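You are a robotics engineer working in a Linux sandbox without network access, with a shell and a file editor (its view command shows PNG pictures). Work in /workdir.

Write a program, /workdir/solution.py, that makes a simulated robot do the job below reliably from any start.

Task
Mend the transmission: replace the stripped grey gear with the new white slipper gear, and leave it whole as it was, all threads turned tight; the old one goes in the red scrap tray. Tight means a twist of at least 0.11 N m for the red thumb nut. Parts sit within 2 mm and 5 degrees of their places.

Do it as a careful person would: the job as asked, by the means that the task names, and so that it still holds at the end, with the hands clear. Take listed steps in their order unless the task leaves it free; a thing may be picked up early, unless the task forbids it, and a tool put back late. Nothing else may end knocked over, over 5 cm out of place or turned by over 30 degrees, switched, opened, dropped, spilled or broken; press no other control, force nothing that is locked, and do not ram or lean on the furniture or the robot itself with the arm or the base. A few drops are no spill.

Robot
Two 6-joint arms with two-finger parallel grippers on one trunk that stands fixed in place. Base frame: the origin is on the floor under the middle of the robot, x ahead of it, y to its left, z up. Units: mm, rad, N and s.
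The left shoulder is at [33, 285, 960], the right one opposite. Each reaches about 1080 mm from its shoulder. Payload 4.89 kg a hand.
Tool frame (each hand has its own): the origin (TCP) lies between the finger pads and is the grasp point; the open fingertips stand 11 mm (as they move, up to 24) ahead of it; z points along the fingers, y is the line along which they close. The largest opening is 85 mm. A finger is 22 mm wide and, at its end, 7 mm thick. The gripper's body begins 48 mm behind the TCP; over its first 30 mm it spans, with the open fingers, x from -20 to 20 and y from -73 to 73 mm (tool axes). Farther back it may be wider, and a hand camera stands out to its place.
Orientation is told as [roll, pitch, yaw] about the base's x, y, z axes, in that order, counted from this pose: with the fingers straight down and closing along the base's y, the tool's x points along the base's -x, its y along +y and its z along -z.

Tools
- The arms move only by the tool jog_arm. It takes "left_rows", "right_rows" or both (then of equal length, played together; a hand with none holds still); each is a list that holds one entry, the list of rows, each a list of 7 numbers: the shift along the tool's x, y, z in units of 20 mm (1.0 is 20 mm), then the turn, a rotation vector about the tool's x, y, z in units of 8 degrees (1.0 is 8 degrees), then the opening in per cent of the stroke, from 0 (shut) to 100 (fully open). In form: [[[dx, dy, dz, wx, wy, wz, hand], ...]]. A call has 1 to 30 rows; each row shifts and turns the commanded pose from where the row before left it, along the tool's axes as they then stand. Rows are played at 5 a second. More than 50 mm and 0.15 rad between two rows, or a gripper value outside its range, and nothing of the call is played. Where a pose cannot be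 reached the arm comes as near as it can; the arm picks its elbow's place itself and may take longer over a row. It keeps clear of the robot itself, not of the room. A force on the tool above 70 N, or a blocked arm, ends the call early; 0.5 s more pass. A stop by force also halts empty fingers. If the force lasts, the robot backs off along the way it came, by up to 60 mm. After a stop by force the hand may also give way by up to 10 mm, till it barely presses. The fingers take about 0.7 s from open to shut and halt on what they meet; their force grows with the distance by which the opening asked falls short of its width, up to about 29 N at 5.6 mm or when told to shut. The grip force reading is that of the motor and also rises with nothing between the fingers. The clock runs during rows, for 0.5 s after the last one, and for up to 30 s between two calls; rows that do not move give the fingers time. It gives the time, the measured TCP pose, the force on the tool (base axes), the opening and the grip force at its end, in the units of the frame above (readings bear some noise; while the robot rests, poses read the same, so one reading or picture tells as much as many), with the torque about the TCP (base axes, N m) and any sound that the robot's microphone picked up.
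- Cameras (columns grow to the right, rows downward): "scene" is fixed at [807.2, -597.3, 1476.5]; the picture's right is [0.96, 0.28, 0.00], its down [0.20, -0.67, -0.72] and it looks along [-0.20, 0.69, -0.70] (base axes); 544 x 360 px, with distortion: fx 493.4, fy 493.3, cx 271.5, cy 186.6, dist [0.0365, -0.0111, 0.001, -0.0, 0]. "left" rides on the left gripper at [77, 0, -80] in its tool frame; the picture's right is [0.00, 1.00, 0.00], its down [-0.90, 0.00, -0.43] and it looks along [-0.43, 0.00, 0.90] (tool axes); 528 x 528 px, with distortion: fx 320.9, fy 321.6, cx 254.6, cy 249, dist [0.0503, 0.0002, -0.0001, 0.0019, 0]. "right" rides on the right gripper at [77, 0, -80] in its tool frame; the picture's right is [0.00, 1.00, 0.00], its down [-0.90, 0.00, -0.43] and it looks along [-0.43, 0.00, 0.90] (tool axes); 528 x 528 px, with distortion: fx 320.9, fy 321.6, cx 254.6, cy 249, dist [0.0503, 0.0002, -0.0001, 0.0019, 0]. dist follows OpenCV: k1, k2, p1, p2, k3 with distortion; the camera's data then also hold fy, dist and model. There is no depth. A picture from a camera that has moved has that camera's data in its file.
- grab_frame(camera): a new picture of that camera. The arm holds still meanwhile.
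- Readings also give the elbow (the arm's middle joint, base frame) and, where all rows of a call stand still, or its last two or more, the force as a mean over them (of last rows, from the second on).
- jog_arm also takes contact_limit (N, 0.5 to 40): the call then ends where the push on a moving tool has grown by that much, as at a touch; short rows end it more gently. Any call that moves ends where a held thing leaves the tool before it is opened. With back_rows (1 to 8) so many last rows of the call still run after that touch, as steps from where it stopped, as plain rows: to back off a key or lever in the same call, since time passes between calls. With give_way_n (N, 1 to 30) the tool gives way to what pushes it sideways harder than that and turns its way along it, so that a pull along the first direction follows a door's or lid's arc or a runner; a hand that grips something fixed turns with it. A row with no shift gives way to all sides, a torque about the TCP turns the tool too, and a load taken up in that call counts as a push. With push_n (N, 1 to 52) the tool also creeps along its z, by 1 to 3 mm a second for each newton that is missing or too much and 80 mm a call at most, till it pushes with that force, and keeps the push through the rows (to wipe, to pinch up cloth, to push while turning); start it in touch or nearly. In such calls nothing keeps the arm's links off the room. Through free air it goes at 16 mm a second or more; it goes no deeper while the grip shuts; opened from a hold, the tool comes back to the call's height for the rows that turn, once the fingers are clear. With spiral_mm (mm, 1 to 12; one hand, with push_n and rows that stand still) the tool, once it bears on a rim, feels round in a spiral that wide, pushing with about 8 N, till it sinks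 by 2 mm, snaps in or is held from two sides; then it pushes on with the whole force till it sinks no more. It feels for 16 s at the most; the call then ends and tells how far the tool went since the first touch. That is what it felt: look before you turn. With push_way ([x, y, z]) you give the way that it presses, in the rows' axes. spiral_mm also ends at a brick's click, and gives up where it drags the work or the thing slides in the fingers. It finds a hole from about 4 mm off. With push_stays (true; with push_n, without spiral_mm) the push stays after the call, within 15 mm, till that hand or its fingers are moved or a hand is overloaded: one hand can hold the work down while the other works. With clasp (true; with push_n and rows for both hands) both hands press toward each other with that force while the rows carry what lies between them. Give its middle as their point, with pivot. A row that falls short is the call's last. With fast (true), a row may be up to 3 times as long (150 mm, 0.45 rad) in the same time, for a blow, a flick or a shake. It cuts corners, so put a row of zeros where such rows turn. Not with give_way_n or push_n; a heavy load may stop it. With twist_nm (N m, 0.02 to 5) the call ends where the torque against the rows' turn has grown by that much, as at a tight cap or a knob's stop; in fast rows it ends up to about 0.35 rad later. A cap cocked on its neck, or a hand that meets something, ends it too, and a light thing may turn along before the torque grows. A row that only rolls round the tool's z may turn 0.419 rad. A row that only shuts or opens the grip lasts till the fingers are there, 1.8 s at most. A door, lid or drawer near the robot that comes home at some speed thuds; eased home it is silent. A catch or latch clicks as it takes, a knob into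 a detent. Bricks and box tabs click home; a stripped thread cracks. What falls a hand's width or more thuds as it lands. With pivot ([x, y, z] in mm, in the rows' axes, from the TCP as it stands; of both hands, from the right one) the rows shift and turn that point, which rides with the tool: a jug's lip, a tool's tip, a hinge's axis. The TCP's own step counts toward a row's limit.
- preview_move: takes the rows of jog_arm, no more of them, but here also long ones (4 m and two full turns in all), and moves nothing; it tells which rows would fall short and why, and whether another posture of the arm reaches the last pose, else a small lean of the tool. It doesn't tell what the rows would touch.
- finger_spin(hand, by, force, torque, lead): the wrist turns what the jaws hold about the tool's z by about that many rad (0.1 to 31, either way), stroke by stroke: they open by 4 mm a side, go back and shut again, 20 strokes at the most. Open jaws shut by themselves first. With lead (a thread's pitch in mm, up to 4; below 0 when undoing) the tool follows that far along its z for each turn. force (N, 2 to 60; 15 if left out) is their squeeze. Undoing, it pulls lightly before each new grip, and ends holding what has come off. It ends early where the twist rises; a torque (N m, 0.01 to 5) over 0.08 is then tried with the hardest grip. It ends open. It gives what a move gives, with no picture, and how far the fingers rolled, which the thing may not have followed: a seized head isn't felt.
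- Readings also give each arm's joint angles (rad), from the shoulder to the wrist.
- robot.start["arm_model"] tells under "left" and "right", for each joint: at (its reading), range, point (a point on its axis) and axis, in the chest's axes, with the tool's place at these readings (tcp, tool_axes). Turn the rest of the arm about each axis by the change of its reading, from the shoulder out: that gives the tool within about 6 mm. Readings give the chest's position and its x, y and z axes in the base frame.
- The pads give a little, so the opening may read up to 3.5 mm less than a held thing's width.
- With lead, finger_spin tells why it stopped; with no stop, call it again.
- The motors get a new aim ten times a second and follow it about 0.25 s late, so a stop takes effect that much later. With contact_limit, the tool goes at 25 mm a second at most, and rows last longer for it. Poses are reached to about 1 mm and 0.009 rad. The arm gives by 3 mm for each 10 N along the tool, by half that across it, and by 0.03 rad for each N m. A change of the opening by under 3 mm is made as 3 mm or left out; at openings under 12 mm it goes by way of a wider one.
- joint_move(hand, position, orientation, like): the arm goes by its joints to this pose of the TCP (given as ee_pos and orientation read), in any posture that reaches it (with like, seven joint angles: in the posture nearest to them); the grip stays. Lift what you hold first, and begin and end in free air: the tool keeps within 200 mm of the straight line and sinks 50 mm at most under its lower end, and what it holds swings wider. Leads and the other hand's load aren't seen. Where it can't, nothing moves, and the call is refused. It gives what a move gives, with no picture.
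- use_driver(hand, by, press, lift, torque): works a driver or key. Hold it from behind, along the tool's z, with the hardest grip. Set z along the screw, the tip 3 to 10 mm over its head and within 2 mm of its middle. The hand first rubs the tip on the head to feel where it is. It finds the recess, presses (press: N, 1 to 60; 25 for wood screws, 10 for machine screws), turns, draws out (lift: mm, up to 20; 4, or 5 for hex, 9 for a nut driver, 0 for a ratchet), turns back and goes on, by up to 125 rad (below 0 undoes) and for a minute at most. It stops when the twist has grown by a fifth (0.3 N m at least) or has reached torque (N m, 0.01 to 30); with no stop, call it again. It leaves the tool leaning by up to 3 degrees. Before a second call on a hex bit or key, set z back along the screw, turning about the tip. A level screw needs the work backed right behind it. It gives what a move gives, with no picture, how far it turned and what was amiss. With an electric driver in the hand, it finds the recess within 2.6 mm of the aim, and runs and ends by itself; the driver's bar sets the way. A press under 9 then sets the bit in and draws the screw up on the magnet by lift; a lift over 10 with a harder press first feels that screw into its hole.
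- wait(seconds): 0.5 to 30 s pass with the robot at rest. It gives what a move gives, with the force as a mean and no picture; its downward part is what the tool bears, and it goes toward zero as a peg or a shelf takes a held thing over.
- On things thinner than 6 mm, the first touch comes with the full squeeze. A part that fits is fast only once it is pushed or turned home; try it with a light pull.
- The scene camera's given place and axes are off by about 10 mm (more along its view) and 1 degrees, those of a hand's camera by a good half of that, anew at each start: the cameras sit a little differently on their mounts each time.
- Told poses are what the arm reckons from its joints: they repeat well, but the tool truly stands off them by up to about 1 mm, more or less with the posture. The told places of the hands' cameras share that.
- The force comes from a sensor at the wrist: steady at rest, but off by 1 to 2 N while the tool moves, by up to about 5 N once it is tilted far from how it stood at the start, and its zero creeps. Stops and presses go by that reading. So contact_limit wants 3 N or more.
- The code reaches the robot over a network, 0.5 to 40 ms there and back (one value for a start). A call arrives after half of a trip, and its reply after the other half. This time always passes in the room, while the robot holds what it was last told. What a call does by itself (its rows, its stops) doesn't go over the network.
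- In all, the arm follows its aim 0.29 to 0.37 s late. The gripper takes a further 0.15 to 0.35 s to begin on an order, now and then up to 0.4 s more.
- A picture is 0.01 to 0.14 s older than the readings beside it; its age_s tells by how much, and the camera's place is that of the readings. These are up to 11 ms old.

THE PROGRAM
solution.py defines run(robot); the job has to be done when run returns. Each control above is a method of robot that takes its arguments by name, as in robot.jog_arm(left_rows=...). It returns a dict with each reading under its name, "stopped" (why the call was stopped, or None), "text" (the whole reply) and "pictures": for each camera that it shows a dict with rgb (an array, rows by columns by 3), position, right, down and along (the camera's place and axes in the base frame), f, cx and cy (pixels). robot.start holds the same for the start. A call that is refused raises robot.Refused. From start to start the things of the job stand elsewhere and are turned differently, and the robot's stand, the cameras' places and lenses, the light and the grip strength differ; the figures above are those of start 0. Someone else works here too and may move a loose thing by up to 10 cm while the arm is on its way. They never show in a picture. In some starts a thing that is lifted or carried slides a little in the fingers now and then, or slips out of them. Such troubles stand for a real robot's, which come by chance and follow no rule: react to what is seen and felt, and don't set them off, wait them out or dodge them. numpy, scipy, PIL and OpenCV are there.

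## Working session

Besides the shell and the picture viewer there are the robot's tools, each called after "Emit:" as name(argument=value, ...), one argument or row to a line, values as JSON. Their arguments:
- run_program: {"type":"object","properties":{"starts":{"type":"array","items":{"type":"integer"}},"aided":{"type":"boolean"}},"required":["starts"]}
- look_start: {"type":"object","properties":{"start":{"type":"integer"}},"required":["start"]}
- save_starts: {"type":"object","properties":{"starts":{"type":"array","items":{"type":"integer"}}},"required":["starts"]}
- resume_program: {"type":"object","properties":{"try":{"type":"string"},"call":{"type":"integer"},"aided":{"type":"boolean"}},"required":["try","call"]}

Start 0 reads:
clock: 0.0
left_ee_pos: [616.0, 174.2, 1094.5]
left_orientation: [0.0, 0.0, 0.0]
left_ft_force: [0.0, 0.0, 0.0]
left_wrist_torque: [0.0, 0.0, 0.0]
left_finger_gap: 85.1
left_finger_force: 0.1
left_joint angles: [0.194, 0.244, 0.0, 1.417, 1.662, 1.571, 0.194]
left_elbow: [159.9, 393.2, 1371.9]
right_ee_pos: [592.4, -307.4, 1128.4]
right_orientation: [0.0, -0.002, 0.0]
right_ft_force: [0.0, 0.0, 0.0]
right_wrist_torque: [0.0, 0.0, 0.0]
right_finger_gap: 85.1
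right_finger_force: 0.1
right_joint angles: [-0.04, 0.082, 0.0, 1.522, 1.606, 1.571, -0.04]
right_elbow: [94.9, -414.1, 1384.0]
chest position: [-0.1, -0.0, 960.0]
chest axes: [[1.0, 0.0004, 0.0], [-0.0004, 1.0, 0.0], [0.0, 0.0, 1.0]]
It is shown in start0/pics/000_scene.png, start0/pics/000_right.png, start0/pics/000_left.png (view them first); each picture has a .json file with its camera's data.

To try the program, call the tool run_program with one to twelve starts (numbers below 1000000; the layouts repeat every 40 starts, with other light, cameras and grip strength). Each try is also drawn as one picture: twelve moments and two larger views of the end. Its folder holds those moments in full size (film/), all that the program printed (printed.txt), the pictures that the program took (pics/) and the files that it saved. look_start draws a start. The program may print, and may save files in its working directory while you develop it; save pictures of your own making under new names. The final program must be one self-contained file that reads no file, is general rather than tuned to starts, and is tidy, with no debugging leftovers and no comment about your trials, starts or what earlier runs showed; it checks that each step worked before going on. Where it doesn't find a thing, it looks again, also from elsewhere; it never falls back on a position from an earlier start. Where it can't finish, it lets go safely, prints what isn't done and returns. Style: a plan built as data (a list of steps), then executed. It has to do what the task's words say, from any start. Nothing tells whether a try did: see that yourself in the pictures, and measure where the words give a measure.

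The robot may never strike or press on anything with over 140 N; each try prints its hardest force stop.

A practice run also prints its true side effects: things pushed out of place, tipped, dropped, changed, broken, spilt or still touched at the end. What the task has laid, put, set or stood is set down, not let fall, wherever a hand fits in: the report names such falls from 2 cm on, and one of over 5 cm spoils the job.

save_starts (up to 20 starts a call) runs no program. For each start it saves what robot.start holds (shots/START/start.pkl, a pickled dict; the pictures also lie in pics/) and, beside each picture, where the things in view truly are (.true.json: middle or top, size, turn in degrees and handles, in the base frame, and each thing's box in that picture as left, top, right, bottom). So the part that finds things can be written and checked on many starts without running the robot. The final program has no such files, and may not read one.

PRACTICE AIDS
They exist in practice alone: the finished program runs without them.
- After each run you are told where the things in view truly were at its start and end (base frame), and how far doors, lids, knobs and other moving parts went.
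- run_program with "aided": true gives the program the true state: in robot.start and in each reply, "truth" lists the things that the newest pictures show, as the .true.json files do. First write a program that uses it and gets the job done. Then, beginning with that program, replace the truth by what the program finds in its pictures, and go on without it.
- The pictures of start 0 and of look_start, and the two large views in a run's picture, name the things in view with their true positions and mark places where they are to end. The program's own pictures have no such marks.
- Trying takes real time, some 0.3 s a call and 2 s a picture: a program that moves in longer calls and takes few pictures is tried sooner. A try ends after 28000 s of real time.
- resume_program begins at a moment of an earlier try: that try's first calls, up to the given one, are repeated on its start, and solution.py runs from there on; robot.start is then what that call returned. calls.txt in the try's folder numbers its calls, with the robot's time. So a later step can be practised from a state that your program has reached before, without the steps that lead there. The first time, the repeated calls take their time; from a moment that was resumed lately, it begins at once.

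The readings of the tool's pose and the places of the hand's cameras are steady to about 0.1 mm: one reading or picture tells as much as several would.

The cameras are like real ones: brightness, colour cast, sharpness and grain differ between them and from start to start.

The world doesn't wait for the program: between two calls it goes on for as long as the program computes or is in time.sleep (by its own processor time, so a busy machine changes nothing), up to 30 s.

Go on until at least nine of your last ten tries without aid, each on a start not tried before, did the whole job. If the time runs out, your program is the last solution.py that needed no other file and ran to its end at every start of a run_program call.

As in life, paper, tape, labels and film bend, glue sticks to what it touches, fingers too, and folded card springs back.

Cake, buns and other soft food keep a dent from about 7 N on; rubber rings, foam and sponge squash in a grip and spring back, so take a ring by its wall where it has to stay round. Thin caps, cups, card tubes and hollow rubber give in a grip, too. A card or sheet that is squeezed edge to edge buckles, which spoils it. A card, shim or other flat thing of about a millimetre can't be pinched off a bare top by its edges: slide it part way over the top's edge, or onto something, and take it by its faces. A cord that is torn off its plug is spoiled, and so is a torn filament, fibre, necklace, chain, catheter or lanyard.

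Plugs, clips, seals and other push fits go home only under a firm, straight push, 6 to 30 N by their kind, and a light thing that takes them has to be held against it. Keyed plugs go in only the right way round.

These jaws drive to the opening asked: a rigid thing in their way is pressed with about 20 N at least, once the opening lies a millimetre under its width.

```bash
cd /workdir; ls -laR . | head -50; cat start0/pics/*.json; nproc; free -g; python3 -c "import cv2, scipy, numpy; print(cv2.__version__, scipy.__version__, numpy.__version__)"
```

```text
.:
total 16
drwxr-xr-x  4 agent agent 4096 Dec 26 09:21 .
drwxr-xr-x 22 root  root  4096 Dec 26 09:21 ..
drwxr-xr-x  2 agent agent 4096 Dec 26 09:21 pics
drwxr-xr-x  3 agent agent 4096 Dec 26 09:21 start0

./pics:
total 8
drwxr-xr-x 2 agent agent 4096 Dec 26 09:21 .
drwxr-xr-x 4 agent agent 4096 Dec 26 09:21 ..

./start0:
total 12
drwxr-xr-x 3 agent agent 4096 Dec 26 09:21 .
drwxr-xr-x 4 agent agent 4096 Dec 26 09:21 ..
drwxr-xr-x 2 agent agent 4096 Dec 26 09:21 pics

./start0/pics:
total 1196
drwxr-xr-x 2 agent agent   4096 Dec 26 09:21 .
drwxr-xr-x 3 agent agent   4096 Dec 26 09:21 ..
-rw-r--r-- 1 agent agent    268 Jan  1  1970 000_left.json
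-rw-r--r-- 1 agent agent 455965 Jan  1  1970 000_left.png
-rw-r--r-- 1 agent agent    271 Jan  1  1970 000_right.json
-rw-r--r-- 1 agent agent 423633 Jan  1  1970 000_right.png
-rw-r--r-- 1 agent agent    271 Jan  1  1970 000_scene.json
-rw-r--r-- 1 agent agent 316549 Jan  1  1970 000_scene.png
{"position": [539.5, 173.7, 1173.8], "right": [0.0005, 1.0, 0.0013], "down": [0.902, -0.001, 0.4317], "along": [0.4317, 0.0009, -0.902], "f": 320.9, "cx": 254.6, "cy": 249.0, "fy": 321.6, "dist": [0.0503, 0.0002, -0.0001, 0.0019, 0], "model": "radial", "age_s": 0.024}{"position": [515.1, -306.4, 1207.7], "right": [-0.0002, 1.0, 0.0012], "down": [0.9015, -0.0003, 0.433], "along": [0.433, 0.0011, -0.9015], "f": 320.9, "cx": 254.6, "cy": 249.0, "fy": 321.6, "dist": [0.0503, 0.0002, -0.0001, 0.0019, 0], "model": "radial", "age_s": 0.034}{"position": [807.2, -597.3, 1476.5], "right": [0.9596, 0.2813, 0.0], "down": [0.1961, -0.6687, -0.7172], "along": [-0.2018, 0.6882, -0.6969], "f": 493.4, "cx": 271.5, "cy": 186.6, "fy": 493.3, "dist": [0.0365, -0.0111, 0.001, -0.0, 0], "model": "radial", "age_s": 0.064}2
               total        used        free      shared  buff/cache   available
Mem:               3           0           3           0           0           3
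Swap:              0           0           0
4.12.0 1.16.1 2.3.5
```

View /workdir/start0/pics/000_scene.png

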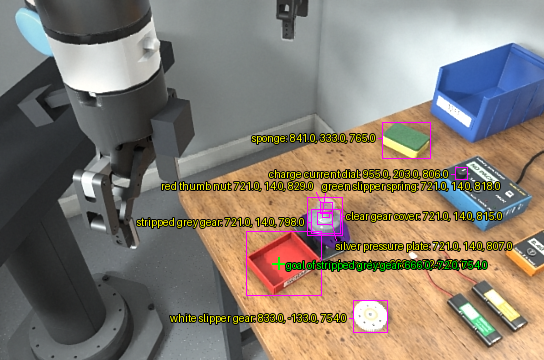

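View /workdir/start0/pics/000_right.png

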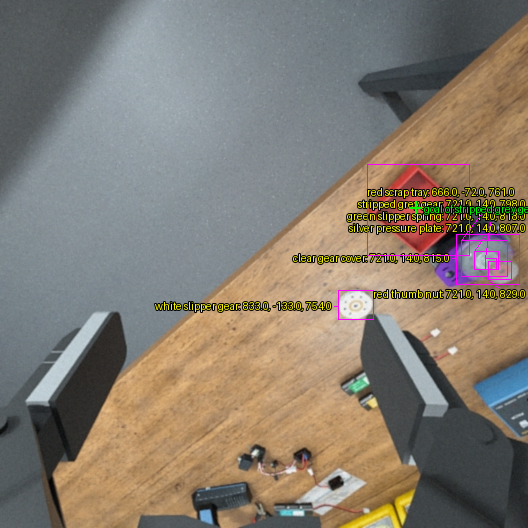

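View /workdir/start0/pics/000_left.png

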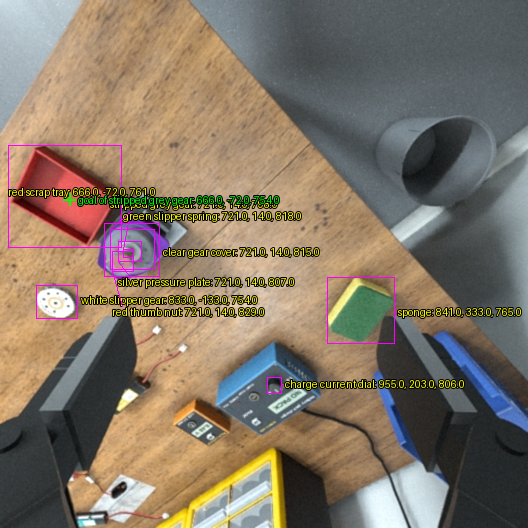

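Emit:
save_starts(
  starts=[0,1,2,3,4,5,6,7,8,9,10,11,12,13,14,15,16,17,18,19],
)

```text
shots/0: start.pkl, pics/000_scene.true.json, pics/000_right.true.json, pics/000_left.true.json
shots/1: start.pkl, pics/000_scene.true.json, pics/000_right.true.json, pics/000_left.true.json
shots/2: start.pkl, pics/000_scene.true.json, pics/000_right.true.json, pics/000_left.true.json
shots/3: start.pkl, pics/000_scene.true.json, pics/000_right.true.json, pics/000_left.true.json
shots/4: start.pkl, pics/000_scene.true.json, pics/000_right.true.json, pics/000_left.true.json
shots/5: start.pkl, pics/000_scene.true.json, pics/000_right.true.json, pics/000_left.true.json
shots/6: start.pkl, pics/000_scene.true.json, pics/000_right.true.json, pics/000_left.true.json
shots/7: start.pkl, pics/000_scene.true.json, pics/000_right.true.json, pics/000_left.true.json
shots/8: start.pkl, pics/000_scene.true.json, pics/000_right.true.json, pics/000_left.true.json
shots/9: start.pkl, pics/000_scene.true.json, pics/000_right.true.json, pics/000_left.true.json
shots/10: start.pkl, pics/000_scene.true.json, pics/000_right.true.json, pics/000_left.true.json
shots/11: start.pkl, pics/000_scene.true.json, pics/000_right.true.json, pics/000_left.true.json
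shots/12: start.pkl, pics/000_scene.true.json, pics/000_right.true.json, pics/000_left.true.json
shots/13: start.pkl, pics/000_scene.true.json, pics/000_right.true.json, pics/000_left.true.json
shots/14: start.pkl, pics/000_scene.true.json, pics/000_right.true.json, pics/000_left.true.json
shots/15: start.pkl, pics/000_scene.true.json, pics/000_right.true.json, pics/000_left.true.json
shots/16: start.pkl, pics/000_scene.true.json, pics/000_right.true.json, pics/000_left.true.json
shots/17: start.pkl, pics/000_scene.true.json, pics/000_right.true.json, pics/000_left.true.json
shots/18: start.pkl, pics/000_scene.true.json, pics/000_right.true.json, pics/000_left.true.json
shots/19: start.pkl, pics/000_scene.true.json, pics/000_right.true.json, pics/000_left.true.json
```

```bash
cd /workdir; ls shots/0 shots/0/pics; cat shots/0/pics/000_scene.true.json; echo; python3 -c "
import pickle
d=pickle.load(open('shots/0/start.pkl','rb'))
for k,v in d.items():
    if k=='pictures':
        for c,p in v.items(): print(c,{a:(b if a!='rgb' else b.shape) for a,b in p.items()})
    else: print(k,repr(v))
"
```

```text
shots/0:
pics
start.pkl

shots/0/pics:
000_left.json
000_left.png
000_left.true.json
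000_right.json
000_right.png
000_right.true.json
000_scene.json
000_scene.png
000_scene.true.json
{"time_s": 0.0, "things": [{"name": "white slipper gear", "centre": [833.0, -133.0, 754.0], "size": [54.0, 54.0, 8.0], "yaw": -157.0, "tilt": 0, "foot_top_z": [750.0, 758.0], "box": [353, 300, 387, 332]}, {"name": "silver pressure plate", "centre": [721.0, 14.0, 807.0], "size": [28.0, 28.0, 10.0], "yaw": -45.0, "tilt": 0, "foot_top_z": [802.0, 812.0], "box": [317, 212, 332, 224]}, {"name": "green slipper spring", "centre": [721.0, 14.0, 818.0], "size": [14.0, 14.0, 12.0], "yaw": -45.0, "tilt": 0, "foot_top_z": [812.0, 824.0], "box": [322, 212, 329, 217]}, {"name": "red thumb nut", "centre": [721.0, 14.0, 829.0], "size": [21.0, 21.0, 11.0], "yaw": -45.0, "tilt": 0, "foot_top_z": [824.0, 835.0], "box": [320, 202, 332, 213]}, {"name": "clear gear cover", "centre": [721.0, 14.0, 815.0], "size": [64.0, 64.0, 51.0], "yaw": -45.0, "tilt": 0, "foot_top_z": [789.0, 840.0], "box": [307, 197, 342, 235]}, {"name": "stripped grey gear", "centre": [721.0, 14.0, 798.0], "size": [54.0, 54.0, 8.0], "yaw": -45.0, "tilt": 0, "foot_top_z": [794.0, 802.0], "box": [311, 209, 340, 233]}, {"name": "red scrap tray", "top": [666.0, -72.0, 754.0], "size": [96.0, 76.0], "yaw": 53.0}, {"name": "red scrap tray", "centre": [666.0, -72.0, 761.0], "size": [104.0, 84.0, 22.0], "yaw": 53.0, "tilt": 0, "foot_top_z": [750.0, 772.0], "box": [246, 231, 321, 295]}, {"name": "sponge", "centre": [841.0, 333.0, 765.0], "corners": [[891.0, 340.0, 754.0], [815.0, 375.0, 753.0], [792.0, 325.0, 755.0], [868.0, 290.0, 777.0]], "top_z": 780.0, "box": [382, 122, 430, 158]}, {"name": "charge current dial", "centre": [955.0, 203.0, 806.0], "handles": [[955.0, 203.0, 806.0]], "moves": "turns", "axis": [0.0, 0.0, -1.0], "pivot":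 [955.0, 203.0, 798.0], "now": 0.0, "shut_open": [-60.0, 60.0], "box": [455, 167, 467, 179]}]}
stopped None
text 'clock: 0.0\nleft_ee_pos: [616.0, 174.2, 1094.5]\nleft_orientation: [0.0, 0.0, 0.0]\nleft_ft_force: [0.0, 0.0, 0.0]\nleft_wrist_torque: [0.0, 0.0, 0.0]\nleft_finger_gap: 85.1\nleft_finger_force: 0.1\nleft_joint angles: [0.194, 0.244, 0.0, 1.417, 1.662, 1.571, 0.194]\nleft_elbow: [159.9, 393.2, 1371.9]\nright_ee_pos: [592.4, -307.4, 1128.4]\nright_orientation: [0.0, -0.002, 0.0]\nright_ft_force: [0.0, 0.0, 0.0]\nright_wrist_torque: [0.0, 0.0, 0.0]\nright_finger_gap: 85.1\nright_finger_force: 0.1\nright_joint angles: [-0.04, 0.082, 0.0, 1.522, 1.606, 1.571, -0.04]\nright_elbow: [94.9, -414.1, 1384.0]\nchest position: [-0.1, -0.0, 960.0]\nchest axes: [[1.0, 0.0004, 0.0], [-0.0004, 1.0, 0.0], [0.0, 0.0, 1.0]]'
clock 0.0
left_ee_pos [616.0, 174.2, 1094.5]
left_orientation [0.0, 0.0, 0.0]
left_ft_force [0.0, 0.0, 0.0]
left_wrist_torque [0.0, 0.0, 0.0]
left_finger_gap 85.1
left_finger_force 0.1
left_joint angles [0.194, 0.244, 0.0, 1.417, 1.662, 1.571, 0.194]
left_elbow [159.9, 393.2, 1371.9]
right_ee_pos [592.4, -307.4, 1128.4]
right_orientation [0.0, -0.002, 0.0]
right_ft_force [0.0, 0.0, 0.0]
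right_wrist_torque [0.0, 0.0, 0.0]
right_finger_gap 85.1
right_finger_force 0.1
right_joint angles [-0.04, 0.082, 0.0, 1.522, 1.606, 1.571, -0.04]
right_elbow [94.9, -414.1, 1384.0]
chest position [-0.1, -0.0, 960.0]
chest axes [[1.0, 0.0004, 0.0], [-0.0004, 1.0, 0.0], [0.0, 0.0, 1.0]]
scene {'position': array([ 807.2, -597.3, 1476.5]), 'right': array([0.9596, 0.2813, 0.    ]), 'down': array([ 0.1961, -0.6687, -0.7172]), 'along': array([-0.2018,  0.6882, -0.6969]), 'f': 493.4, 'cx': 271.5, 'cy': 186.6, 'fy': 493.3, 'dist': array([ 0.0365, -0.0111,  0.001 , -0.    ,  0.    ]), 'model': 'radial', 'age_s': 0.064, 'rgb': (360, 544, 3)}
right {'position': array([ 515.1, -306.4, 1207.7]), 'right': array([-2.0e-04,  1.0e+00,  1.2e-03]), 'down': array([ 9.015e-01, -3.000e-04,  4.330e-01]), 'along': array([ 0.433 ,  0.0011, -0.9015]), 'f': 320.9, 'cx': 254.6, 'cy': 249.0, 'fy': 321.6, 'dist': array([ 0.0503,  0.0002, -0.0001,  0.0019,  0.    ]), 'model': 'radial', 'age_s': 0.034, 'rgb': (528, 528, 3)}
left {'position': array([ 539.5,  173.7, 1173.8]), 'right': array([5.0e-04, 1.0e+00, 1.3e-03]), 'down': array([ 0.902 , -0.001 ,  0.4317]), 'along': array([ 4.317e-01,  9.000e-04, -9.020e-01]), 'f': 320.9, 'cx': 254.6, 'cy': 249.0, 'fy': 321.6, 'dist': array([ 0.0503,  0.0002, -0.0001,  0.0019,  0.    ]), 'model': 'radial', 'age_s': 0.024, 'rgb': (528, 528, 3)}
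arm_model {'left': {'at': [0.19443, 0.2447, 0.0, 1.41773, 1.66208, 1.57132, 0.19391], 'range': [[-2.96706, 2.96706], [-1.65806, 1.95477], [0.0, 0.0], [0.03491, 2.86234], [-1.15192, 4.76475], [-2.96706, 2.96706], [-3.05433, 3.05433]], 'point': [[60.0, 420.0, 0.0], [33.3, 284.6, 0.0], [33.3, 284.6, 0.0], [159.7, 393.2, 412.3], [542.7, 317.8, 376.5], [518.2, 193.2, 376.5], [616.2, 173.9, 276.4]], 'axis': [[0.0, 0.0, -1.0], [0.1932, 0.9812, 0.0], [0.0, 0.0, 0.0], [0.1932, 0.9812, 0.0], [-0.1932, -0.9812, 0.0], [0.9812, -0.1932, -0.0004], [0.0003, -0.0006, 1.0]], 'slides': [False, False, False, False, False, False, False], 'tcp': [616.2, 174.0, 134.4], 'tool_axes': [[-1.0, 0.0006, 0.0003], [0.0006, 1.0, 0.0006], [-0.0003, 0.0006, -1.0]]}, 'right': {'at': [-0.04084, 0.08255, 0.0, 1.52245, 1.60623, 1.5701, -0.04102], 'range': [[-2.96706, 2.96706], [-1.65806, 1.95477], [0.0, 0.0], [0.03491, 2.86234], [-1.15192, 4.76475], [-2.96706, 2.96706], [-3.05433, 3.05433]], 'point': [[60.0, -420.0, 0.0], [65.6, -282.1, 0.0], [65.6, -282.1, 0.0], [95.3, -414.4, 423.6], [486.7, -430.4, 410.1], [491.9, -303.5, 410.1], [592.0, -307.6, 310.2]], 'axis': [[0.0, 0.0, 1.0], [0.0408, 0.9992, 0.0], [0.0, 0.0, 0.0], [0.0408, 0.9992, 0.0], [-0.0408, -0.9992, 0.0], [-0.9992, 0.0408, -0.0011], [0.0012, 0.0006, -1.0]], 'slides': [False, False, False, False, False, False, False], 'tcp': [592.1, -307.5, 168.2], 'tool_axes': [[-1.0, -0.0002, -0.0012], [-0.0002, 1.0, 0.0006], [0.0012, 0.0006, -1.0]]}}
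```

Emit:
save_starts(
  starts=[20,21,22,23,24,25,26,27,28,29,30,31,32,33,34,35,36,37,38,39],
)

```text
shots/20: start.pkl, pics/000_scene.true.json, pics/000_right.true.json, pics/000_left.true.json
shots/21: start.pkl, pics/000_scene.true.json, pics/000_right.true.json, pics/000_left.true.json
shots/22: start.pkl, pics/000_scene.true.json, pics/000_right.true.json, pics/000_left.true.json
shots/23: start.pkl, pics/000_scene.true.json, pics/000_right.true.json, pics/000_left.true.json
shots/24: start.pkl, pics/000_scene.true.json, pics/000_right.true.json, pics/000_left.true.json
shots/25: start.pkl, pics/000_scene.true.json, pics/000_right.true.json, pics/000_left.true.json
shots/26: start.pkl, pics/000_scene.true.json, pics/000_right.true.json, pics/000_left.true.json
shots/27: start.pkl, pics/000_scene.true.json, pics/000_right.true.json, pics/000_left.true.json
shots/28: start.pkl, pics/000_scene.true.json, pics/000_right.true.json, pics/000_left.true.json
shots/29: start.pkl, pics/000_scene.true.json, pics/000_right.true.json, pics/000_left.true.json
shots/30: start.pkl, pics/000_scene.true.json, pics/000_right.true.json, pics/000_left.true.json
shots/31: start.pkl, pics/000_scene.true.json, pics/000_right.true.json, pics/000_left.true.json
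shots/32: start.pkl, pics/000_scene.true.json, pics/000_right.true.json, pics/000_left.true.json
shots/33: start.pkl, pics/000_scene.true.json, pics/000_right.true.json, pics/000_left.true.json
shots/34: start.pkl, pics/000_scene.true.json, pics/000_right.true.json, pics/000_left.true.json
shots/35: start.pkl, pics/000_scene.true.json, pics/000_right.true.json, pics/000_left.true.json
shots/36: start.pkl, pics/000_scene.true.json, pics/000_right.true.json, pics/000_left.true.json
shots/37: start.pkl, pics/000_scene.true.json, pics/000_right.true.json, pics/000_left.true.json
shots/38: start.pkl, pics/000_scene.true.json, pics/000_right.true.json, pics/000_left.true.json
shots/39: start.pkl, pics/000_scene.true.json, pics/000_right.true.json, pics/000_left.true.json
```

```bash
cd /workdir; cat > /tmp/a.py <<'E'
import pickle, json, numpy as np, cv2
for s in range(40):
    d=pickle.load(open(f'shots/{s}/start.pkl','rb'))
    th={}
    for c in ['scene','left','right']:
        for t in json.load(open(f'shots/{s}/pics/000_{c}.true.json'))['things']:
            if 'centre' in t: th[t['name']]=t
    print(s, 'L',d['left_ee_pos'],'R',d['right_ee_pos'], 'cam',d['pictures']['scene']['position'], d['chest position'])
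    for n,t in th.items():
        print('    ',n,t['centre'],t.get('size'),t.get('yaw'),t.get('foot_top_z'))
E
python3 /tmp/a.py | head -130
python3 - <<'E'
import pickle, numpy as np, cv2
ims=[]
for s in range(40):
    d=pickle.load(open(f'/workdir/shots/{s}/start.pkl','rb'))
    im=d['pictures']['scene']['rgb'][:,:,::-1].copy()
    cv2.putText(im,str(s),(5,20),0,0.7,(0,255,255),2)
    ims.append(im)
for k in range(0,40,12):
    g=ims[k:k+12]
    while len(g)<12: g.append(np.zeros_like(ims[0]))
    cv2.imwrite(f'/tmp/sc{k//12}.png',np.vstack([np.hstack(g[i*3:i*3+3]) for i in range(4)]))
E
```

```text
0 L [616.0, 174.2, 1094.5] R [592.4, -307.4, 1128.4] cam [ 807.2 -597.3 1476.5] [-0.1, -0.0, 960.0]
     white slipper gear [833.0, -133.0, 754.0] [54.0, 54.0, 8.0] -157.0 [750.0, 758.0]
     silver pressure plate [721.0, 14.0, 807.0] [28.0, 28.0, 10.0] -45.0 [802.0, 812.0]
     green slipper spring [721.0, 14.0, 818.0] [14.0, 14.0, 12.0] -45.0 [812.0, 824.0]
     red thumb nut [721.0, 14.0, 829.0] [21.0, 21.0, 11.0] -45.0 [824.0, 835.0]
     clear gear cover [721.0, 14.0, 815.0] [64.0, 64.0, 51.0] -45.0 [789.0, 840.0]
     stripped grey gear [721.0, 14.0, 798.0] [54.0, 54.0, 8.0] -45.0 [794.0, 802.0]
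     red scrap tray [666.0, -72.0, 761.0] [104.0, 84.0, 22.0] 53.0 [750.0, 772.0]
     sponge [841.0, 333.0, 765.0] None None None
     charge current dial [955.0, 203.0, 806.0] None None None
1 L [684.0, 380.9, 1035.1] R [665.4, -313.0, 1033.8] cam [1251.7 -271.5 1465.5] [-0.1, 0.1, 960.1]
     white slipper gear [867.0, -147.0, 754.0] [54.0, 54.0, 8.0] -29.0 [750.0, 758.0]
     silver pressure plate [792.0, 85.0, 807.0] [28.0, 28.0, 10.0] -45.0 [802.0, 812.0]
     green slipper spring [792.0, 85.0, 818.0] [14.0, 14.0, 12.0] -45.0 [812.0, 824.0]
     red thumb nut [792.0, 85.0, 829.0] [21.0, 21.0, 11.0] -45.0 [824.0, 835.0]
     clear gear cover [792.0, 85.0, 815.0] [64.0, 64.0, 51.0] -45.0 [789.0, 840.0]
     stripped grey gear [792.0, 85.0, 798.0] [54.0, 54.0, 8.0] -45.0 [794.0, 802.0]
     sponge [912.0, 403.0, 765.0] None None None
     charge current dial [1026.0, 274.0, 806.0] None None None
     red scrap tray [888.0, 114.0, 764.0] [104.0, 84.0, 22.0] -131.0 [750.0, 778.0]
2 L [545.4, 260.8, 1064.6] R [520.3, -208.1, 1100.0] cam [1110.   368.7 1320. ] [-0.0, 0.2, 960.1]
     white slipper gear [788.0, -53.0, 754.0] [54.0, 54.0, 8.0] 98.0 [750.0, 758.0]
     silver pressure plate [651.0, 14.0, 807.0] [28.0, 28.0, 10.0] -45.0 [802.0, 812.0]
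     green slipper spring [651.0, 14.0, 818.0] [14.0, 14.0, 12.0] -45.0 [812.0, 824.0]
     red thumb nut [651.0, 14.0, 829.0] [21.0, 21.0, 11.0] -45.0 [824.0, 835.0]
     clear gear cover [651.0, 14.0, 815.0] [64.0, 64.0, 51.0] -45.0 [789.0, 840.0]
     stripped grey gear [651.0, 14.0, 798.0] [54.0, 54.0, 8.0] -45.0 [794.0, 802.0]
     red scrap tray [584.0, -89.0, 761.0] [104.0, 84.0, 22.0] -161.0 [750.0, 772.0]
     sponge [771.0, 332.0, 765.0] None None None
     charge current dial [885.0, 203.0, 806.0] None None None
3 L [646.2, 163.2, 1049.5] R [612.0, -316.0, 1034.3] cam [ 818.6 -507.5 1455.7] [0.0, -0.1, 959.9]
     white slipper gear [751.0, -105.0, 754.0] [54.0, 54.0, 8.0] 57.0 [750.0, 758.0]
     silver pressure plate [686.0, -21.0, 807.0] [28.0, 28.0, 10.0] -45.0 [802.0, 812.0]
     green slipper spring [686.0, -21.0, 818.0] [14.0, 14.0, 12.0] -45.0 [812.0, 824.0]
     red thumb nut [686.0, -21.0, 829.0] [21.0, 21.0, 11.0] -45.0 [824.0, 835.0]
     clear gear cover [686.0, -21.0, 815.0] [64.0, 64.0, 51.0] -45.0 [789.0, 840.0]
     stripped grey gear [686.0, -21.0, 798.0] [54.0, 54.0, 8.0] -45.0 [794.0, 802.0]
     red scrap tray [613.0, -107.0, 761.0] [104.0, 84.0, 22.0] 61.0 [750.0, 772.0]
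     sponge [806.0, 297.0, 765.0] None None None
     charge current dial [920.0, 168.0, 806.0] None None None
     charger start key [952.0, 136.0, 800.0] None None None
     green pack plug [854.0, -22.0, 753.0] [8.0, 5.0, 13.0] 49.0 [750.0, 755.0]
     gold pack plug [892.0, 17.0, 753.0] [8.0, 5.0, 13.0] 49.0 [750.0, 755.0]
     pack charger [965.0, 159.0, 776.0] [140.0, 110.0, 52.0] -45.0 [750.0, 802.0]
     green pack lead [891.0, -64.0, 753.0] None None None
4 L [508.1, 237.4, 1073.1] R [599.7, -225.9, 1129.6] cam [ 981.5  444.9 1411.9] [-0.2, -0.0, 960.1]
     white slipper gear [761.0, -115.0, 754.0] [54.0, 54.0, 8.0] -92.0 [750.0, 758.0]
     silver pressure plate [721.0, 14.0, 807.0] [28.0, 28.0, 10.0] -45.0 [802.0, 812.0]
     green slipper spring [721.0, 14.0, 818.0] [14.0, 14.0, 12.0] -45.0 [812.0, 824.0]
     red thumb nut [721.0, 14.0, 829.0] [21.0, 21.0, 11.0] -45.0 [824.0, 835.0]
     clear gear cover [721.0, 14.0, 815.0] [64.0, 64.0, 51.0] -45.0 [789.0, 840.0]
     stripped grey gear [721.0, 14.0, 798.0] [54.0, 54.0, 8.0] -45.0 [794.0, 802.0]
     red scrap tray [552.0, 71.0, 761.0] [104.0, 84.0, 22.0] -45.0 [750.0, 772.0]
5 L [602.1, 196.0, 1033.8] R [595.3, -310.9, 1023.6] cam [1074.5 -265.2 1433. ] [0.1, -0.0, 959.9]
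     white slipper gear [742.0, -118.0, 754.0] [54.0, 54.0, 8.0] -151.0 [750.0, 758.0]
     silver pressure plate [686.0, -21.0, 807.0] [28.0, 28.0, 10.0] -45.0 [802.0, 812.0]
     green slipper spring [686.0, -21.0, 818.0] [14.0, 14.0, 12.0] -45.0 [812.0, 824.0]
     red thumb nut [686.0, -21.0, 829.0] [21.0, 21.0, 11.0] -45.0 [824.0, 835.0]
     clear gear cover [686.0, -21.0, 815.0] [64.0, 64.0, 51.0] -45.0 [789.0, 840.0]
     stripped grey gear [686.0, -21.0, 798.0] [54.0, 54.0, 8.0] -45.0 [794.0, 802.0]
     red scrap tray [665.0, -175.0, 761.0] [104.0, 84.0, 22.0] -46.0 [750.0, 772.0]
     sponge [806.0, 297.0, 765.0] None None None
     charge current dial [920.0, 168.0, 806.0] None None None
     charger start key [952.0, 136.0, 800.0] None None None
     green pack plug [854.0, -22.0, 753.0] [8.0, 5.0, 13.0] 49.0 [750.0, 755.0]
     gold pack plug [892.0, 17.0, 753.0] [8.0, 5.0, 13.0] 49.0 [750.0, 755.0]
     pack charger [965.0, 159.0, 776.0] [140.0, 110.0, 52.0] -45.0 [750.0, 802.0]
6 L [529.1, 184.5, 1054.9] R [536.8, -304.3, 1100.1] cam [ 984.4  336.4 1496.2] [0.2, 0.1, 960.0]
     white slipper gear [813.0, -174.0, 754.0] [54.0, 54.0, 8.0] 35.0 [750.0, 758.0]
     silver pressure plate [651.0, -56.0, 807.0] [28.0, 28.0, 10.0] -45.0 [802.0, 812.0]
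     green slipper spring [651.0, -56.0, 818.0] [14.0, 14.0, 12.0] -45.0 [812.0, 824.0]
     red thumb nut [651.0, -56.0, 829.0] [21.0, 21.0, 11.0] -45.0 [824.0, 835.0]
     clear gear cover [651.0, -56.0, 815.0] [64.0, 64.0, 51.0] -45.0 [789.0, 840.0]
     stripped grey gear [651.0, -56.0, 798.0] [54.0, 54.0, 8.0] -45.0 [794.0, 802.0]
     red scrap tray [481.0, 0.0, 761.0] [104.0, 84.0, 22.0] -45.0 [750.0, 772.0]
     sponge [771.0, 262.0, 765.0] None None None
     charge current dial [885.0, 133.0, 806.0] None None None
7 L [540.1, 148.7, 1097.7] R [677.2, -367.2, 1088.8] cam [ 822.5  492.2 1454.9] [0.0, -0.0, 959.9]
     white slipper gear [767.0, -228.0, 754.0] [54.0, 54.0, 8.0] 102.0 [750.0, 758.0]
     silver pressure plate [686.0, -21.0, 807.0] [28.0, 28.0, 10.0] -45.0 [802.0, 812.0]
     green slipper spring [686.0, -21.0, 818.0] [14.0, 14.0, 12.0] -45.0 [812.0, 824.0]
     red thumb nut [686.0, -21.0, 829.0] [21.0, 21.0, 11.0] -45.0 [824.0, 835.0]
     clear gear cover [686.0, -21.0, 815.0] [64.0, 64.0, 51.0] -45.0 [789.0, 840.0]
     stripped grey gear [686.0, -21.0, 798.0] [54.0, 54.0, 8.0] -45.0 [794.0, 802.0]
     red scrap tray [516.0, 35.0, 761.0] [104.0, 84.0, 22.0] -45.0 [750.0, 772.0]
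8 L [506.1, 240.7, 1082.9] R [583.8, -275.0, 1055.3] cam [ 882.4 -602.8 1882.3] [-0.0, 0.1, 959.9]
     white slipper gear [879.0, -33.0, 754.0] [54.0, 54.0, 8.0] -143.0 [750.0, 758.0]
     silver pressure plate [792.0, 85.0, 807.0] [28.0, 28.0, 10.0] -45.0 [802.0, 812.0]
     green slipper spring [792.0, 85.0, 818.0] [14.0, 14.0, 12.0] -45.0 [812.0, 824.0]
     red thumb nut [792.0, 85.0, 829.0] [21.0, 21.0, 11.0] -45.0 [824.0, 835.0]
     clear gear cover [792.0, 85.0, 815.0] [64.0, 64.0, 51.0] -45.0 [789.0, 840.0]
     stripped grey gear [792.0, 85.0, 798.0] [54.0, 54.0, 8.0] -45.0 [794.0, 802.0]
     red scrap tray [711.0, 6.0, 761.0] [104.0, 84.0, 22.0] -25.0 [750.0, 772.0]
9 L [539.5, 153.9, 1063.9] R [664.5, -275.0, 1069.9] cam [ 325.7 -575.  1316.2] [0.1, -0.0, 960.0]
     white slipper gear [829.0, -129.0, 754.0] [54.0, 54.0, 8.0] -168.0 [750.0, 758.0]
     silver pressure plate [686.0, -21.0, 807.0] [28.0, 28.0, 10.0] -45.0 [802.0, 812.0]
     green slipper spring [686.0, -21.0, 818.0] [14.0, 14.0, 12.0] -45.0 [812.0, 824.0]
     red thumb nut [686.0, -21.0, 829.0] [21.0, 21.0, 11.0] -45.0 [824.0, 835.0]
     clear gear cover [686.0, -21.0, 815.0] [64.0, 64.0, 51.0] -45.0 [789.0, 840.0]
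     stripped grey gear [686.0, -21.0, 798.0] [54.0, 54.0, 8.0] -45.0 [794.0, 802.0]
     red scrap tray [777.0, 20.0, 764.0] [104.0, 84.0, 22.0] -72.0 [750.0, 778.0]
     sponge [806.0, 297.0, 765.0] None None None
     green pack lead [891.0, -64.0, 753.0] None None None
     green pack plug [854.0, -22.0, 753.0] [8.0, 5.0, 13.0] 49.0 [750.0, 755.0]
10 L [676.8, 431.5, 1021.9] R [537.0, -158.2, 1021.6] cam [ 981.1 -585.2 1711.6] [0.0, -0.1, 960.1]
     white slipper gear [627.0, -81.0, 754.0] [54.0, 54.0, 8.0] 159.0 [750.0, 758.0]
     silver pressure plate [651.0, 85.0, 807.0] [28.0, 28.0, 10.0] -45.0 [802.0, 812.0]
     green slipper spring [651.0, 85.0, 818.0] [14.0, 14.0, 12.0] -45.0 [812.0, 824.0]
     red thumb nut [651.0, 85.0, 829.0] [21.0, 21.0, 11.0] -45.0 [824.0, 835.0]
     clear gear cover [651.0, 85.0, 815.0] [64.0, 64.0, 51.0] -45.0 [789.0, 840.0]
     stripped grey gear [651.0, 85.0, 798.0] [54.0, 54.0, 8.0] -45.0 [794.0, 802.0]
     sponge [771.0, 403.0, 765.0] None None None
     charge current dial [885.0, 274.0, 806.0] None None None
     charger start key [916.0, 242.0, 800.0] None None None
     pack charger [930.0, 265.0, 776.0] [140.0, 110.0, 52.0] -45.0 [750.0, 802.0]
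     red scrap tray [481.0, 141.0, 761.0] [104.0, 84.0, 22.0] -45.0 [750.0, 772.0]
     gold pack plug [857.0, 122.0, 753.0] [8.0, 5.0, 13.0] 49.0 [750.0, 755.0]
11 L [487.7, 276.7, 1082.8] R [556.8, -231.6, 1040.7] cam [ 968.9  498.8 1440.8] [0.1, 0.1, 960.0]
     white slipper gear [838.0, -37.0, 754.0] [54.0, 54.0, 8.0] 36.0 [750.0, 758.0]
     silver pressure plate [721.0, 14.0, 807.0] [28.0, 28.0, 10.0] -45.0 [802.0, 812.0]
     green slipper spring [721.0, 14.0, 818.0] [14.0, 14.0, 12.0] -45.0 [812.0, 824.0]
     red thumb nut [721.0, 14.0, 829.0] [21.0, 21.0, 11.0] -45.0 [824.0, 835.0]
     clear gear cover [721.0, 14.0, 815.0] [64.0, 64.0, 51.0] -45.0 [789.0, 840.0]
     stripped grey gear [721.0, 14.0, 798.0] [54.0, 54.0, 8.0] -45.0 [794.0, 802.0]
     red scrap tray [552.0, 71.0, 761.0] [104.0, 84.0, 22.0] -45.0 [750.0, 772.0]
12 L [616.2, 259.3, 1087.3] R [566.2, -237.9, 1027.2] cam [1051.8 -158.5 1520.2] [0.0, 0.1, 960.2]
     white slipper gear [750.0, -124.0, 754.0] [54.0, 54.0, 8.0] 147.0 [750.0, 758.0]
     silver pressure plate [686.0, -21.0, 807.0] [28.0, 28.0, 10.0] -45.0 [802.0, 812.0]
     green slipper spring [686.0, -21.0, 818.0] [14.0, 14.0, 12.0] -45.0 [812.0, 824.0]
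     red thumb nut [686.0, -21.0, 829.0] [21.0, 21.0, 11.0] -45.0 [824.0, 835.0]Traceback (most recent call last):
  File "/tmp/a.py", line 8, in <module>
    print(s, 'L',d['left_ee_pos'],'R',d['right_ee_pos'], 'cam',d['pictures']['scene']['position'], d['chest position'])
    ~~~~~^^^^^^^^^^^^^^^^^^^^^^^^^^^^^^^^^^^^^^^^^^^^^^^^^^^^^^^^^^^^^^^^^^^^^^^^^^^^^^^^^^^^^^^^^^^^^^^^^^^^^^^^^^^^^^
BrokenPipeError: [Errno 32] Broken pipe
```

View /tmp/sc0.png

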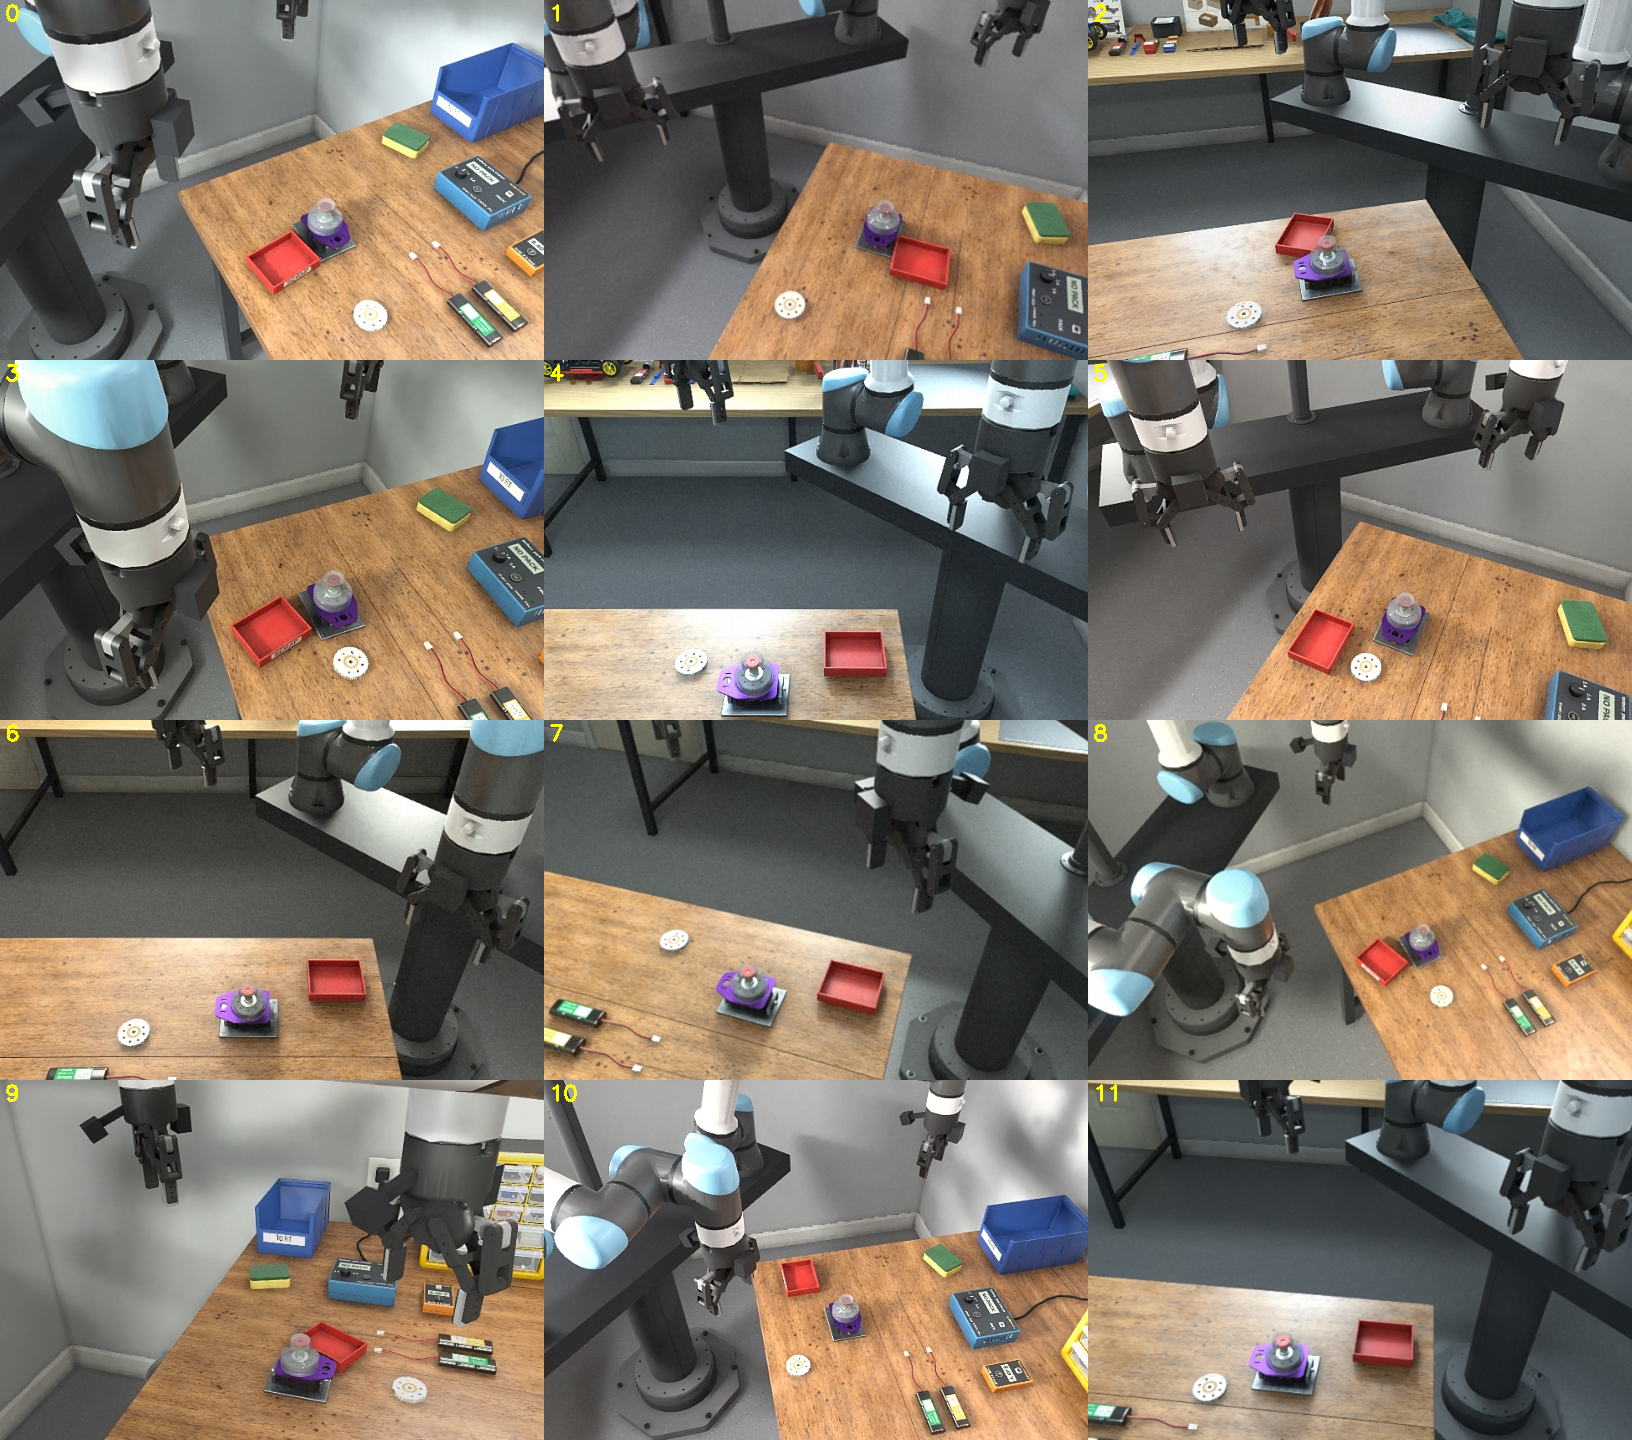

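```bash
cd /workdir; cat > /tmp/a.py <<'E'
import pickle, json, numpy as np, cv2
for s in range(40):
    d=pickle.load(open(f'shots/{s}/start.pkl','rb'))
    th={};seen={}
    for c in ['scene','left','right']:
        for t in json.load(open(f'shots/{s}/pics/000_{c}.true.json'))['things']:
            if 'centre' in t: th[t['name']]=t; seen.setdefault(t['name'],[]).append(c[0])
    g=th.get('stripped grey gear') or th.get('clear gear cover'); w=th['white slipper gear']; t=th['red scrap tray']
    c=np.array(g['centre'][:2]); R=np.array([[1,-1],[1,1]])/2**.5
    print(s,g['centre'],g['yaw'],g['size'],'| W',w['centre'],(R@(w['centre'][:2]-c)).round(),w['tilt'],''.join(seen['white slipper gear']),'| T',t['centre'],(R@(t['centre'][:2]-c)).round(),t['yaw'],t['tilt'],''.join(seen['red scrap tray']), th['clear gear cover']['size'],th['red thumb nut']['foot_top_z'])
E
python3 /tmp/a.py
```

```text
0 [721.0, 14.0, 798.0] -45.0 [54.0, 54.0, 8.0] | W [833.0, -133.0, 754.0] [183. -25.] 0 slr | T [666.0, -72.0, 761.0] [  22. -100.] 53.0 0 slr [64.0, 64.0, 51.0] [824.0, 835.0]
1 [792.0, 85.0, 798.0] -45.0 [54.0, 54.0, 8.0] | W [867.0, -147.0, 754.0] [ 217. -111.] 0 slr | T [888.0, 114.0, 764.0] [47. 88.] -131.0 3 slr [64.0, 64.0, 51.0] [824.0, 835.0]
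2 [651.0, 14.0, 798.0] -45.0 [54.0, 54.0, 8.0] | W [788.0, -53.0, 754.0] [144.  49.] 0 slr | T [584.0, -89.0, 761.0] [  25. -120.] -161.0 0 slr [64.0, 64.0, 51.0] [824.0, 835.0]
3 [686.0, -21.0, 798.0] -45.0 [54.0, 54.0, 8.0] | W [751.0, -105.0, 754.0] [105. -13.] 0 slr | T [613.0, -107.0, 761.0] [   9. -112.] 61.0 0 slr [64.0, 64.0, 51.0] [824.0, 835.0]
4 [721.0, 14.0, 798.0] -45.0 [54.0, 54.0, 8.0] | W [761.0, -115.0, 754.0] [120. -63.] 0 slr | T [552.0, 71.0, 761.0] [-160.  -79.] -45.0 0 slr [64.0, 64.0, 51.0] [824.0, 835.0]
5 [686.0, -21.0, 798.0] -45.0 [54.0, 54.0, 8.0] | W [742.0, -118.0, 754.0] [108. -29.] 0 slr | T [665.0, -175.0, 761.0] [  94. -124.] -46.0 0 slr [64.0, 64.0, 51.0] [824.0, 835.0]
6 [651.0, -56.0, 798.0] -45.0 [54.0, 54.0, 8.0] | W [813.0, -174.0, 754.0] [198.  31.] 0 slr | T [481.0, 0.0, 761.0] [-160.  -81.] -45.0 0 slr [64.0, 64.0, 51.0] [824.0, 835.0]
7 [686.0, -21.0, 798.0] -45.0 [54.0, 54.0, 8.0] | W [767.0, -228.0, 754.0] [204. -89.] 0 slr | T [516.0, 35.0, 761.0] [-160.  -81.] -45.0 0 slr [64.0, 64.0, 51.0] [824.0, 835.0]
8 [792.0, 85.0, 798.0] -45.0 [54.0, 54.0, 8.0] | W [879.0, -33.0, 754.0] [145. -22.] 0 slr | T [711.0, 6.0, 761.0] [  -1. -113.] -25.0 0 slr [64.0, 64.0, 51.0] [824.0, 835.0]
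9 [686.0, -21.0, 798.0] -45.0 [54.0, 54.0, 8.0] | W [829.0, -129.0, 754.0] [177.  25.] 0 slr | T [777.0, 20.0, 764.0] [35. 93.] -72.0 4 slr [64.0, 64.0, 51.0] [824.0, 835.0]
10 [651.0, 85.0, 798.0] -45.0 [54.0, 54.0, 8.0] | W [627.0, -81.0, 754.0] [ 100. -134.] 0 slr | T [481.0, 141.0, 761.0] [-160.  -81.] -45.0 0 slr [64.0, 64.0, 51.0] [824.0, 835.0]
11 [721.0, 14.0, 798.0] -45.0 [54.0, 54.0, 8.0] | W [838.0, -37.0, 754.0] [119.  47.] 0 slr | T [552.0, 71.0, 761.0] [-160.  -79.] -45.0 0 slr [64.0, 64.0, 51.0] [824.0, 835.0]
12 [686.0, -21.0, 798.0] -45.0 [54.0, 54.0, 8.0] | W [750.0, -124.0, 754.0] [118. -28.] 0 slr | T [516.0, 35.0, 761.0] [-160.  -81.] -45.0 0 slr [64.0, 64.0, 51.0] [824.0, 835.0]
13 [721.0, 85.0, 798.0] -45.0 [54.0, 54.0, 8.0] | W [856.0, 48.0, 754.0] [122.  69.] 0 slr | T [552.0, 141.0, 761.0] [-159.  -80.] -45.0 0 slr [64.0, 64.0, 51.0] [824.0, 835.0]
14 [792.0, 85.0, 798.0] -45.0 [54.0, 54.0, 8.0] | W [843.0, -72.0, 754.0] [147. -75.] 0 slr | T [709.0, 21.0, 761.0] [ -13. -104.] 118.0 0 slr [64.0, 64.0, 51.0] [824.0, 835.0]
15 [721.0, 85.0, 798.0] -45.0 [54.0, 54.0, 8.0] | W [832.0, -110.0, 754.0] [216. -59.] 0 slr | T [654.0, -40.0, 761.0] [  41. -136.] 113.0 0 slr [64.0, 64.0, 51.0] [824.0, 835.0]
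16 [721.0, 14.0, 798.0] -45.0 [54.0, 54.0, 8.0] | W [753.0, -105.0, 754.0] [107. -62.] 0 slr | T [552.0, 71.0, 761.0] [-160.  -79.] -45.0 0 slr [64.0, 64.0, 51.0] [824.0, 835.0]
17 [792.0, 85.0, 798.0] -45.0 [54.0, 54.0, 8.0] | W [797.0, -97.0, 754.0] [ 132. -125.] 0 slr | T [622.0, 141.0, 761.0] [-160.  -81.] -45.0 0 slr [64.0, 64.0, 51.0] [824.0, 835.0]
18 [686.0, 49.0, 798.0] -45.0 [54.0, 54.0, 8.0] | W [821.0, -174.0, 754.0] [253. -62.] 0 slr | T [653.0, -100.0, 761.0] [  82. -129.] 80.0 0 slr [64.0, 64.0, 51.0] [824.0, 835.0]
19 [757.0, 49.0, 798.0] -45.0 [54.0, 54.0, 8.0] | W [858.0, -14.0, 754.0] [116.  27.] 0 slr | T [668.0, -14.0, 761.0] [ -18. -107.] 58.0 0 slr [64.0, 64.0, 51.0] [824.0, 835.0]
20 [820.0, 0.0, 798.0] -90.0 [54.0, 54.0, 8.0] | W [827.0, -194.0, 754.0] [ 142. -132.] 0 slr | T [740.0, 160.0, 761.0] [-170.   57.] -90.0 0 slr [64.0, 64.0, 51.0] [824.0, 835.0]
21 [651.0, 14.0, 798.0] -45.0 [54.0, 54.0, 8.0] | W [709.0, -140.0, 754.0] [150. -68.] 0 slr | T [481.0, 71.0, 761.0] [-161.  -80.] -45.0 0 slr [64.0, 64.0, 51.0] [824.0, 835.0]
22 [721.0, 14.0, 798.0] -45.0 [54.0, 54.0, 8.0] | W [822.0, -144.0, 754.0] [183. -40.] 0 slr | T [552.0, 71.0, 761.0] [-160.  -79.] -45.0 0 slr [64.0, 64.0, 51.0] [824.0, 835.0]
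23 [686.0, 50.0, 798.0] -45.0 [54.0, 54.0, 8.0] | W [728.0, -59.0, 754.0] [107. -47.] 0 slr | T [516.0, 106.0, 761.0] [-160.  -81.] -45.0 0 slr [64.0, 64.0, 51.0] [824.0, 835.0]
24 [721.0, 14.0, 798.0] -45.0 [54.0, 54.0, 8.0] | W [745.0, -129.0, 754.0] [118. -84.] 0 slr | T [552.0, 71.0, 761.0] [-160.  -79.] -45.0 0 slr [64.0, 64.0, 51.0] [824.0, 835.0]
25 [686.0, -21.0, 798.0] -45.0 [54.0, 54.0, 8.0] | W [739.0, -195.0, 754.0] [161. -86.] 0 slr | T [516.0, 36.0, 761.0] [-161.  -80.] -45.0 0 slr [64.0, 64.0, 51.0] [824.0, 835.0]
26 [615.0, 49.0, 798.0] -45.0 [54.0, 54.0, 8.0] | W [762.0, -65.0, 754.0] [185.  23.] 0 slr | T [445.0, 106.0, 761.0] [-161.  -80.] -45.0 0 slr [64.0, 64.0, 51.0] [824.0, 835.0]
27 [686.0, 120.0, 798.0] -45.0 [54.0, 54.0, 8.0] | W [657.0, -46.0, 754.0] [  97. -138.] 0 slr | T [750.0, 179.0, 764.0] [ 4. 87.] -147.0 3 slr [64.0, 64.0, 51.0] [824.0, 835.0]
28 [686.0, 49.0, 798.0] -45.0 [54.0, 54.0, 8.0] | W [832.0, -77.0, 754.0] [192.  14.] 0 slr | T [516.0, 106.0, 761.0] [-161.  -80.] -45.0 0 slr [64.0, 64.0, 51.0] [824.0, 835.0]
29 [792.0, 85.0, 798.0] -45.0 [54.0, 54.0, 8.0] | W [854.0, -90.0, 754.0] [168. -80.] 0 slr | T [710.0, 24.0, 764.0] [ -15. -101.] 104.0 3 slr [64.0, 64.0, 51.0] [824.0, 835.0]
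30 [686.0, -21.0, 798.0] -45.0 [54.0, 54.0, 8.0] | W [675.0, -204.0, 754.0] [ 122. -137.] 0 slr | T [516.0, 36.0, 761.0] [-161.  -80.] -45.0 0 slr [64.0, 64.0, 51.0] [824.0, 835.0]
31 [792.0, 85.0, 798.0] -45.0 [54.0, 54.0, 8.0] | W [879.0, -71.0, 754.0] [172. -49.] 0 slr | T [725.0, 7.0, 764.0] [   8. -103.] -83.0 3 slr [64.0, 64.0, 51.0] [824.0, 835.0]
32 [721.0, 85.0, 798.0] -45.0 [54.0, 54.0, 8.0] | W [867.0, -130.0, 754.0] [255. -49.] 0 slr | T [638.0, 34.0, 764.0] [-23. -95.] 36.0 3 slr [64.0, 64.0, 51.0] [824.0, 835.0]Traceback (most recent call last):
  File "/tmp/a.py", line 8, in <module>
    g=th.get('stripped grey gear') or th.get('clear gear cover'); w=th['white slipper gear']; t=th['red scrap tray']
                                                                                                ~~^^^^^^^^^^^^^^^^^^
KeyError: 'red scrap tray'
```

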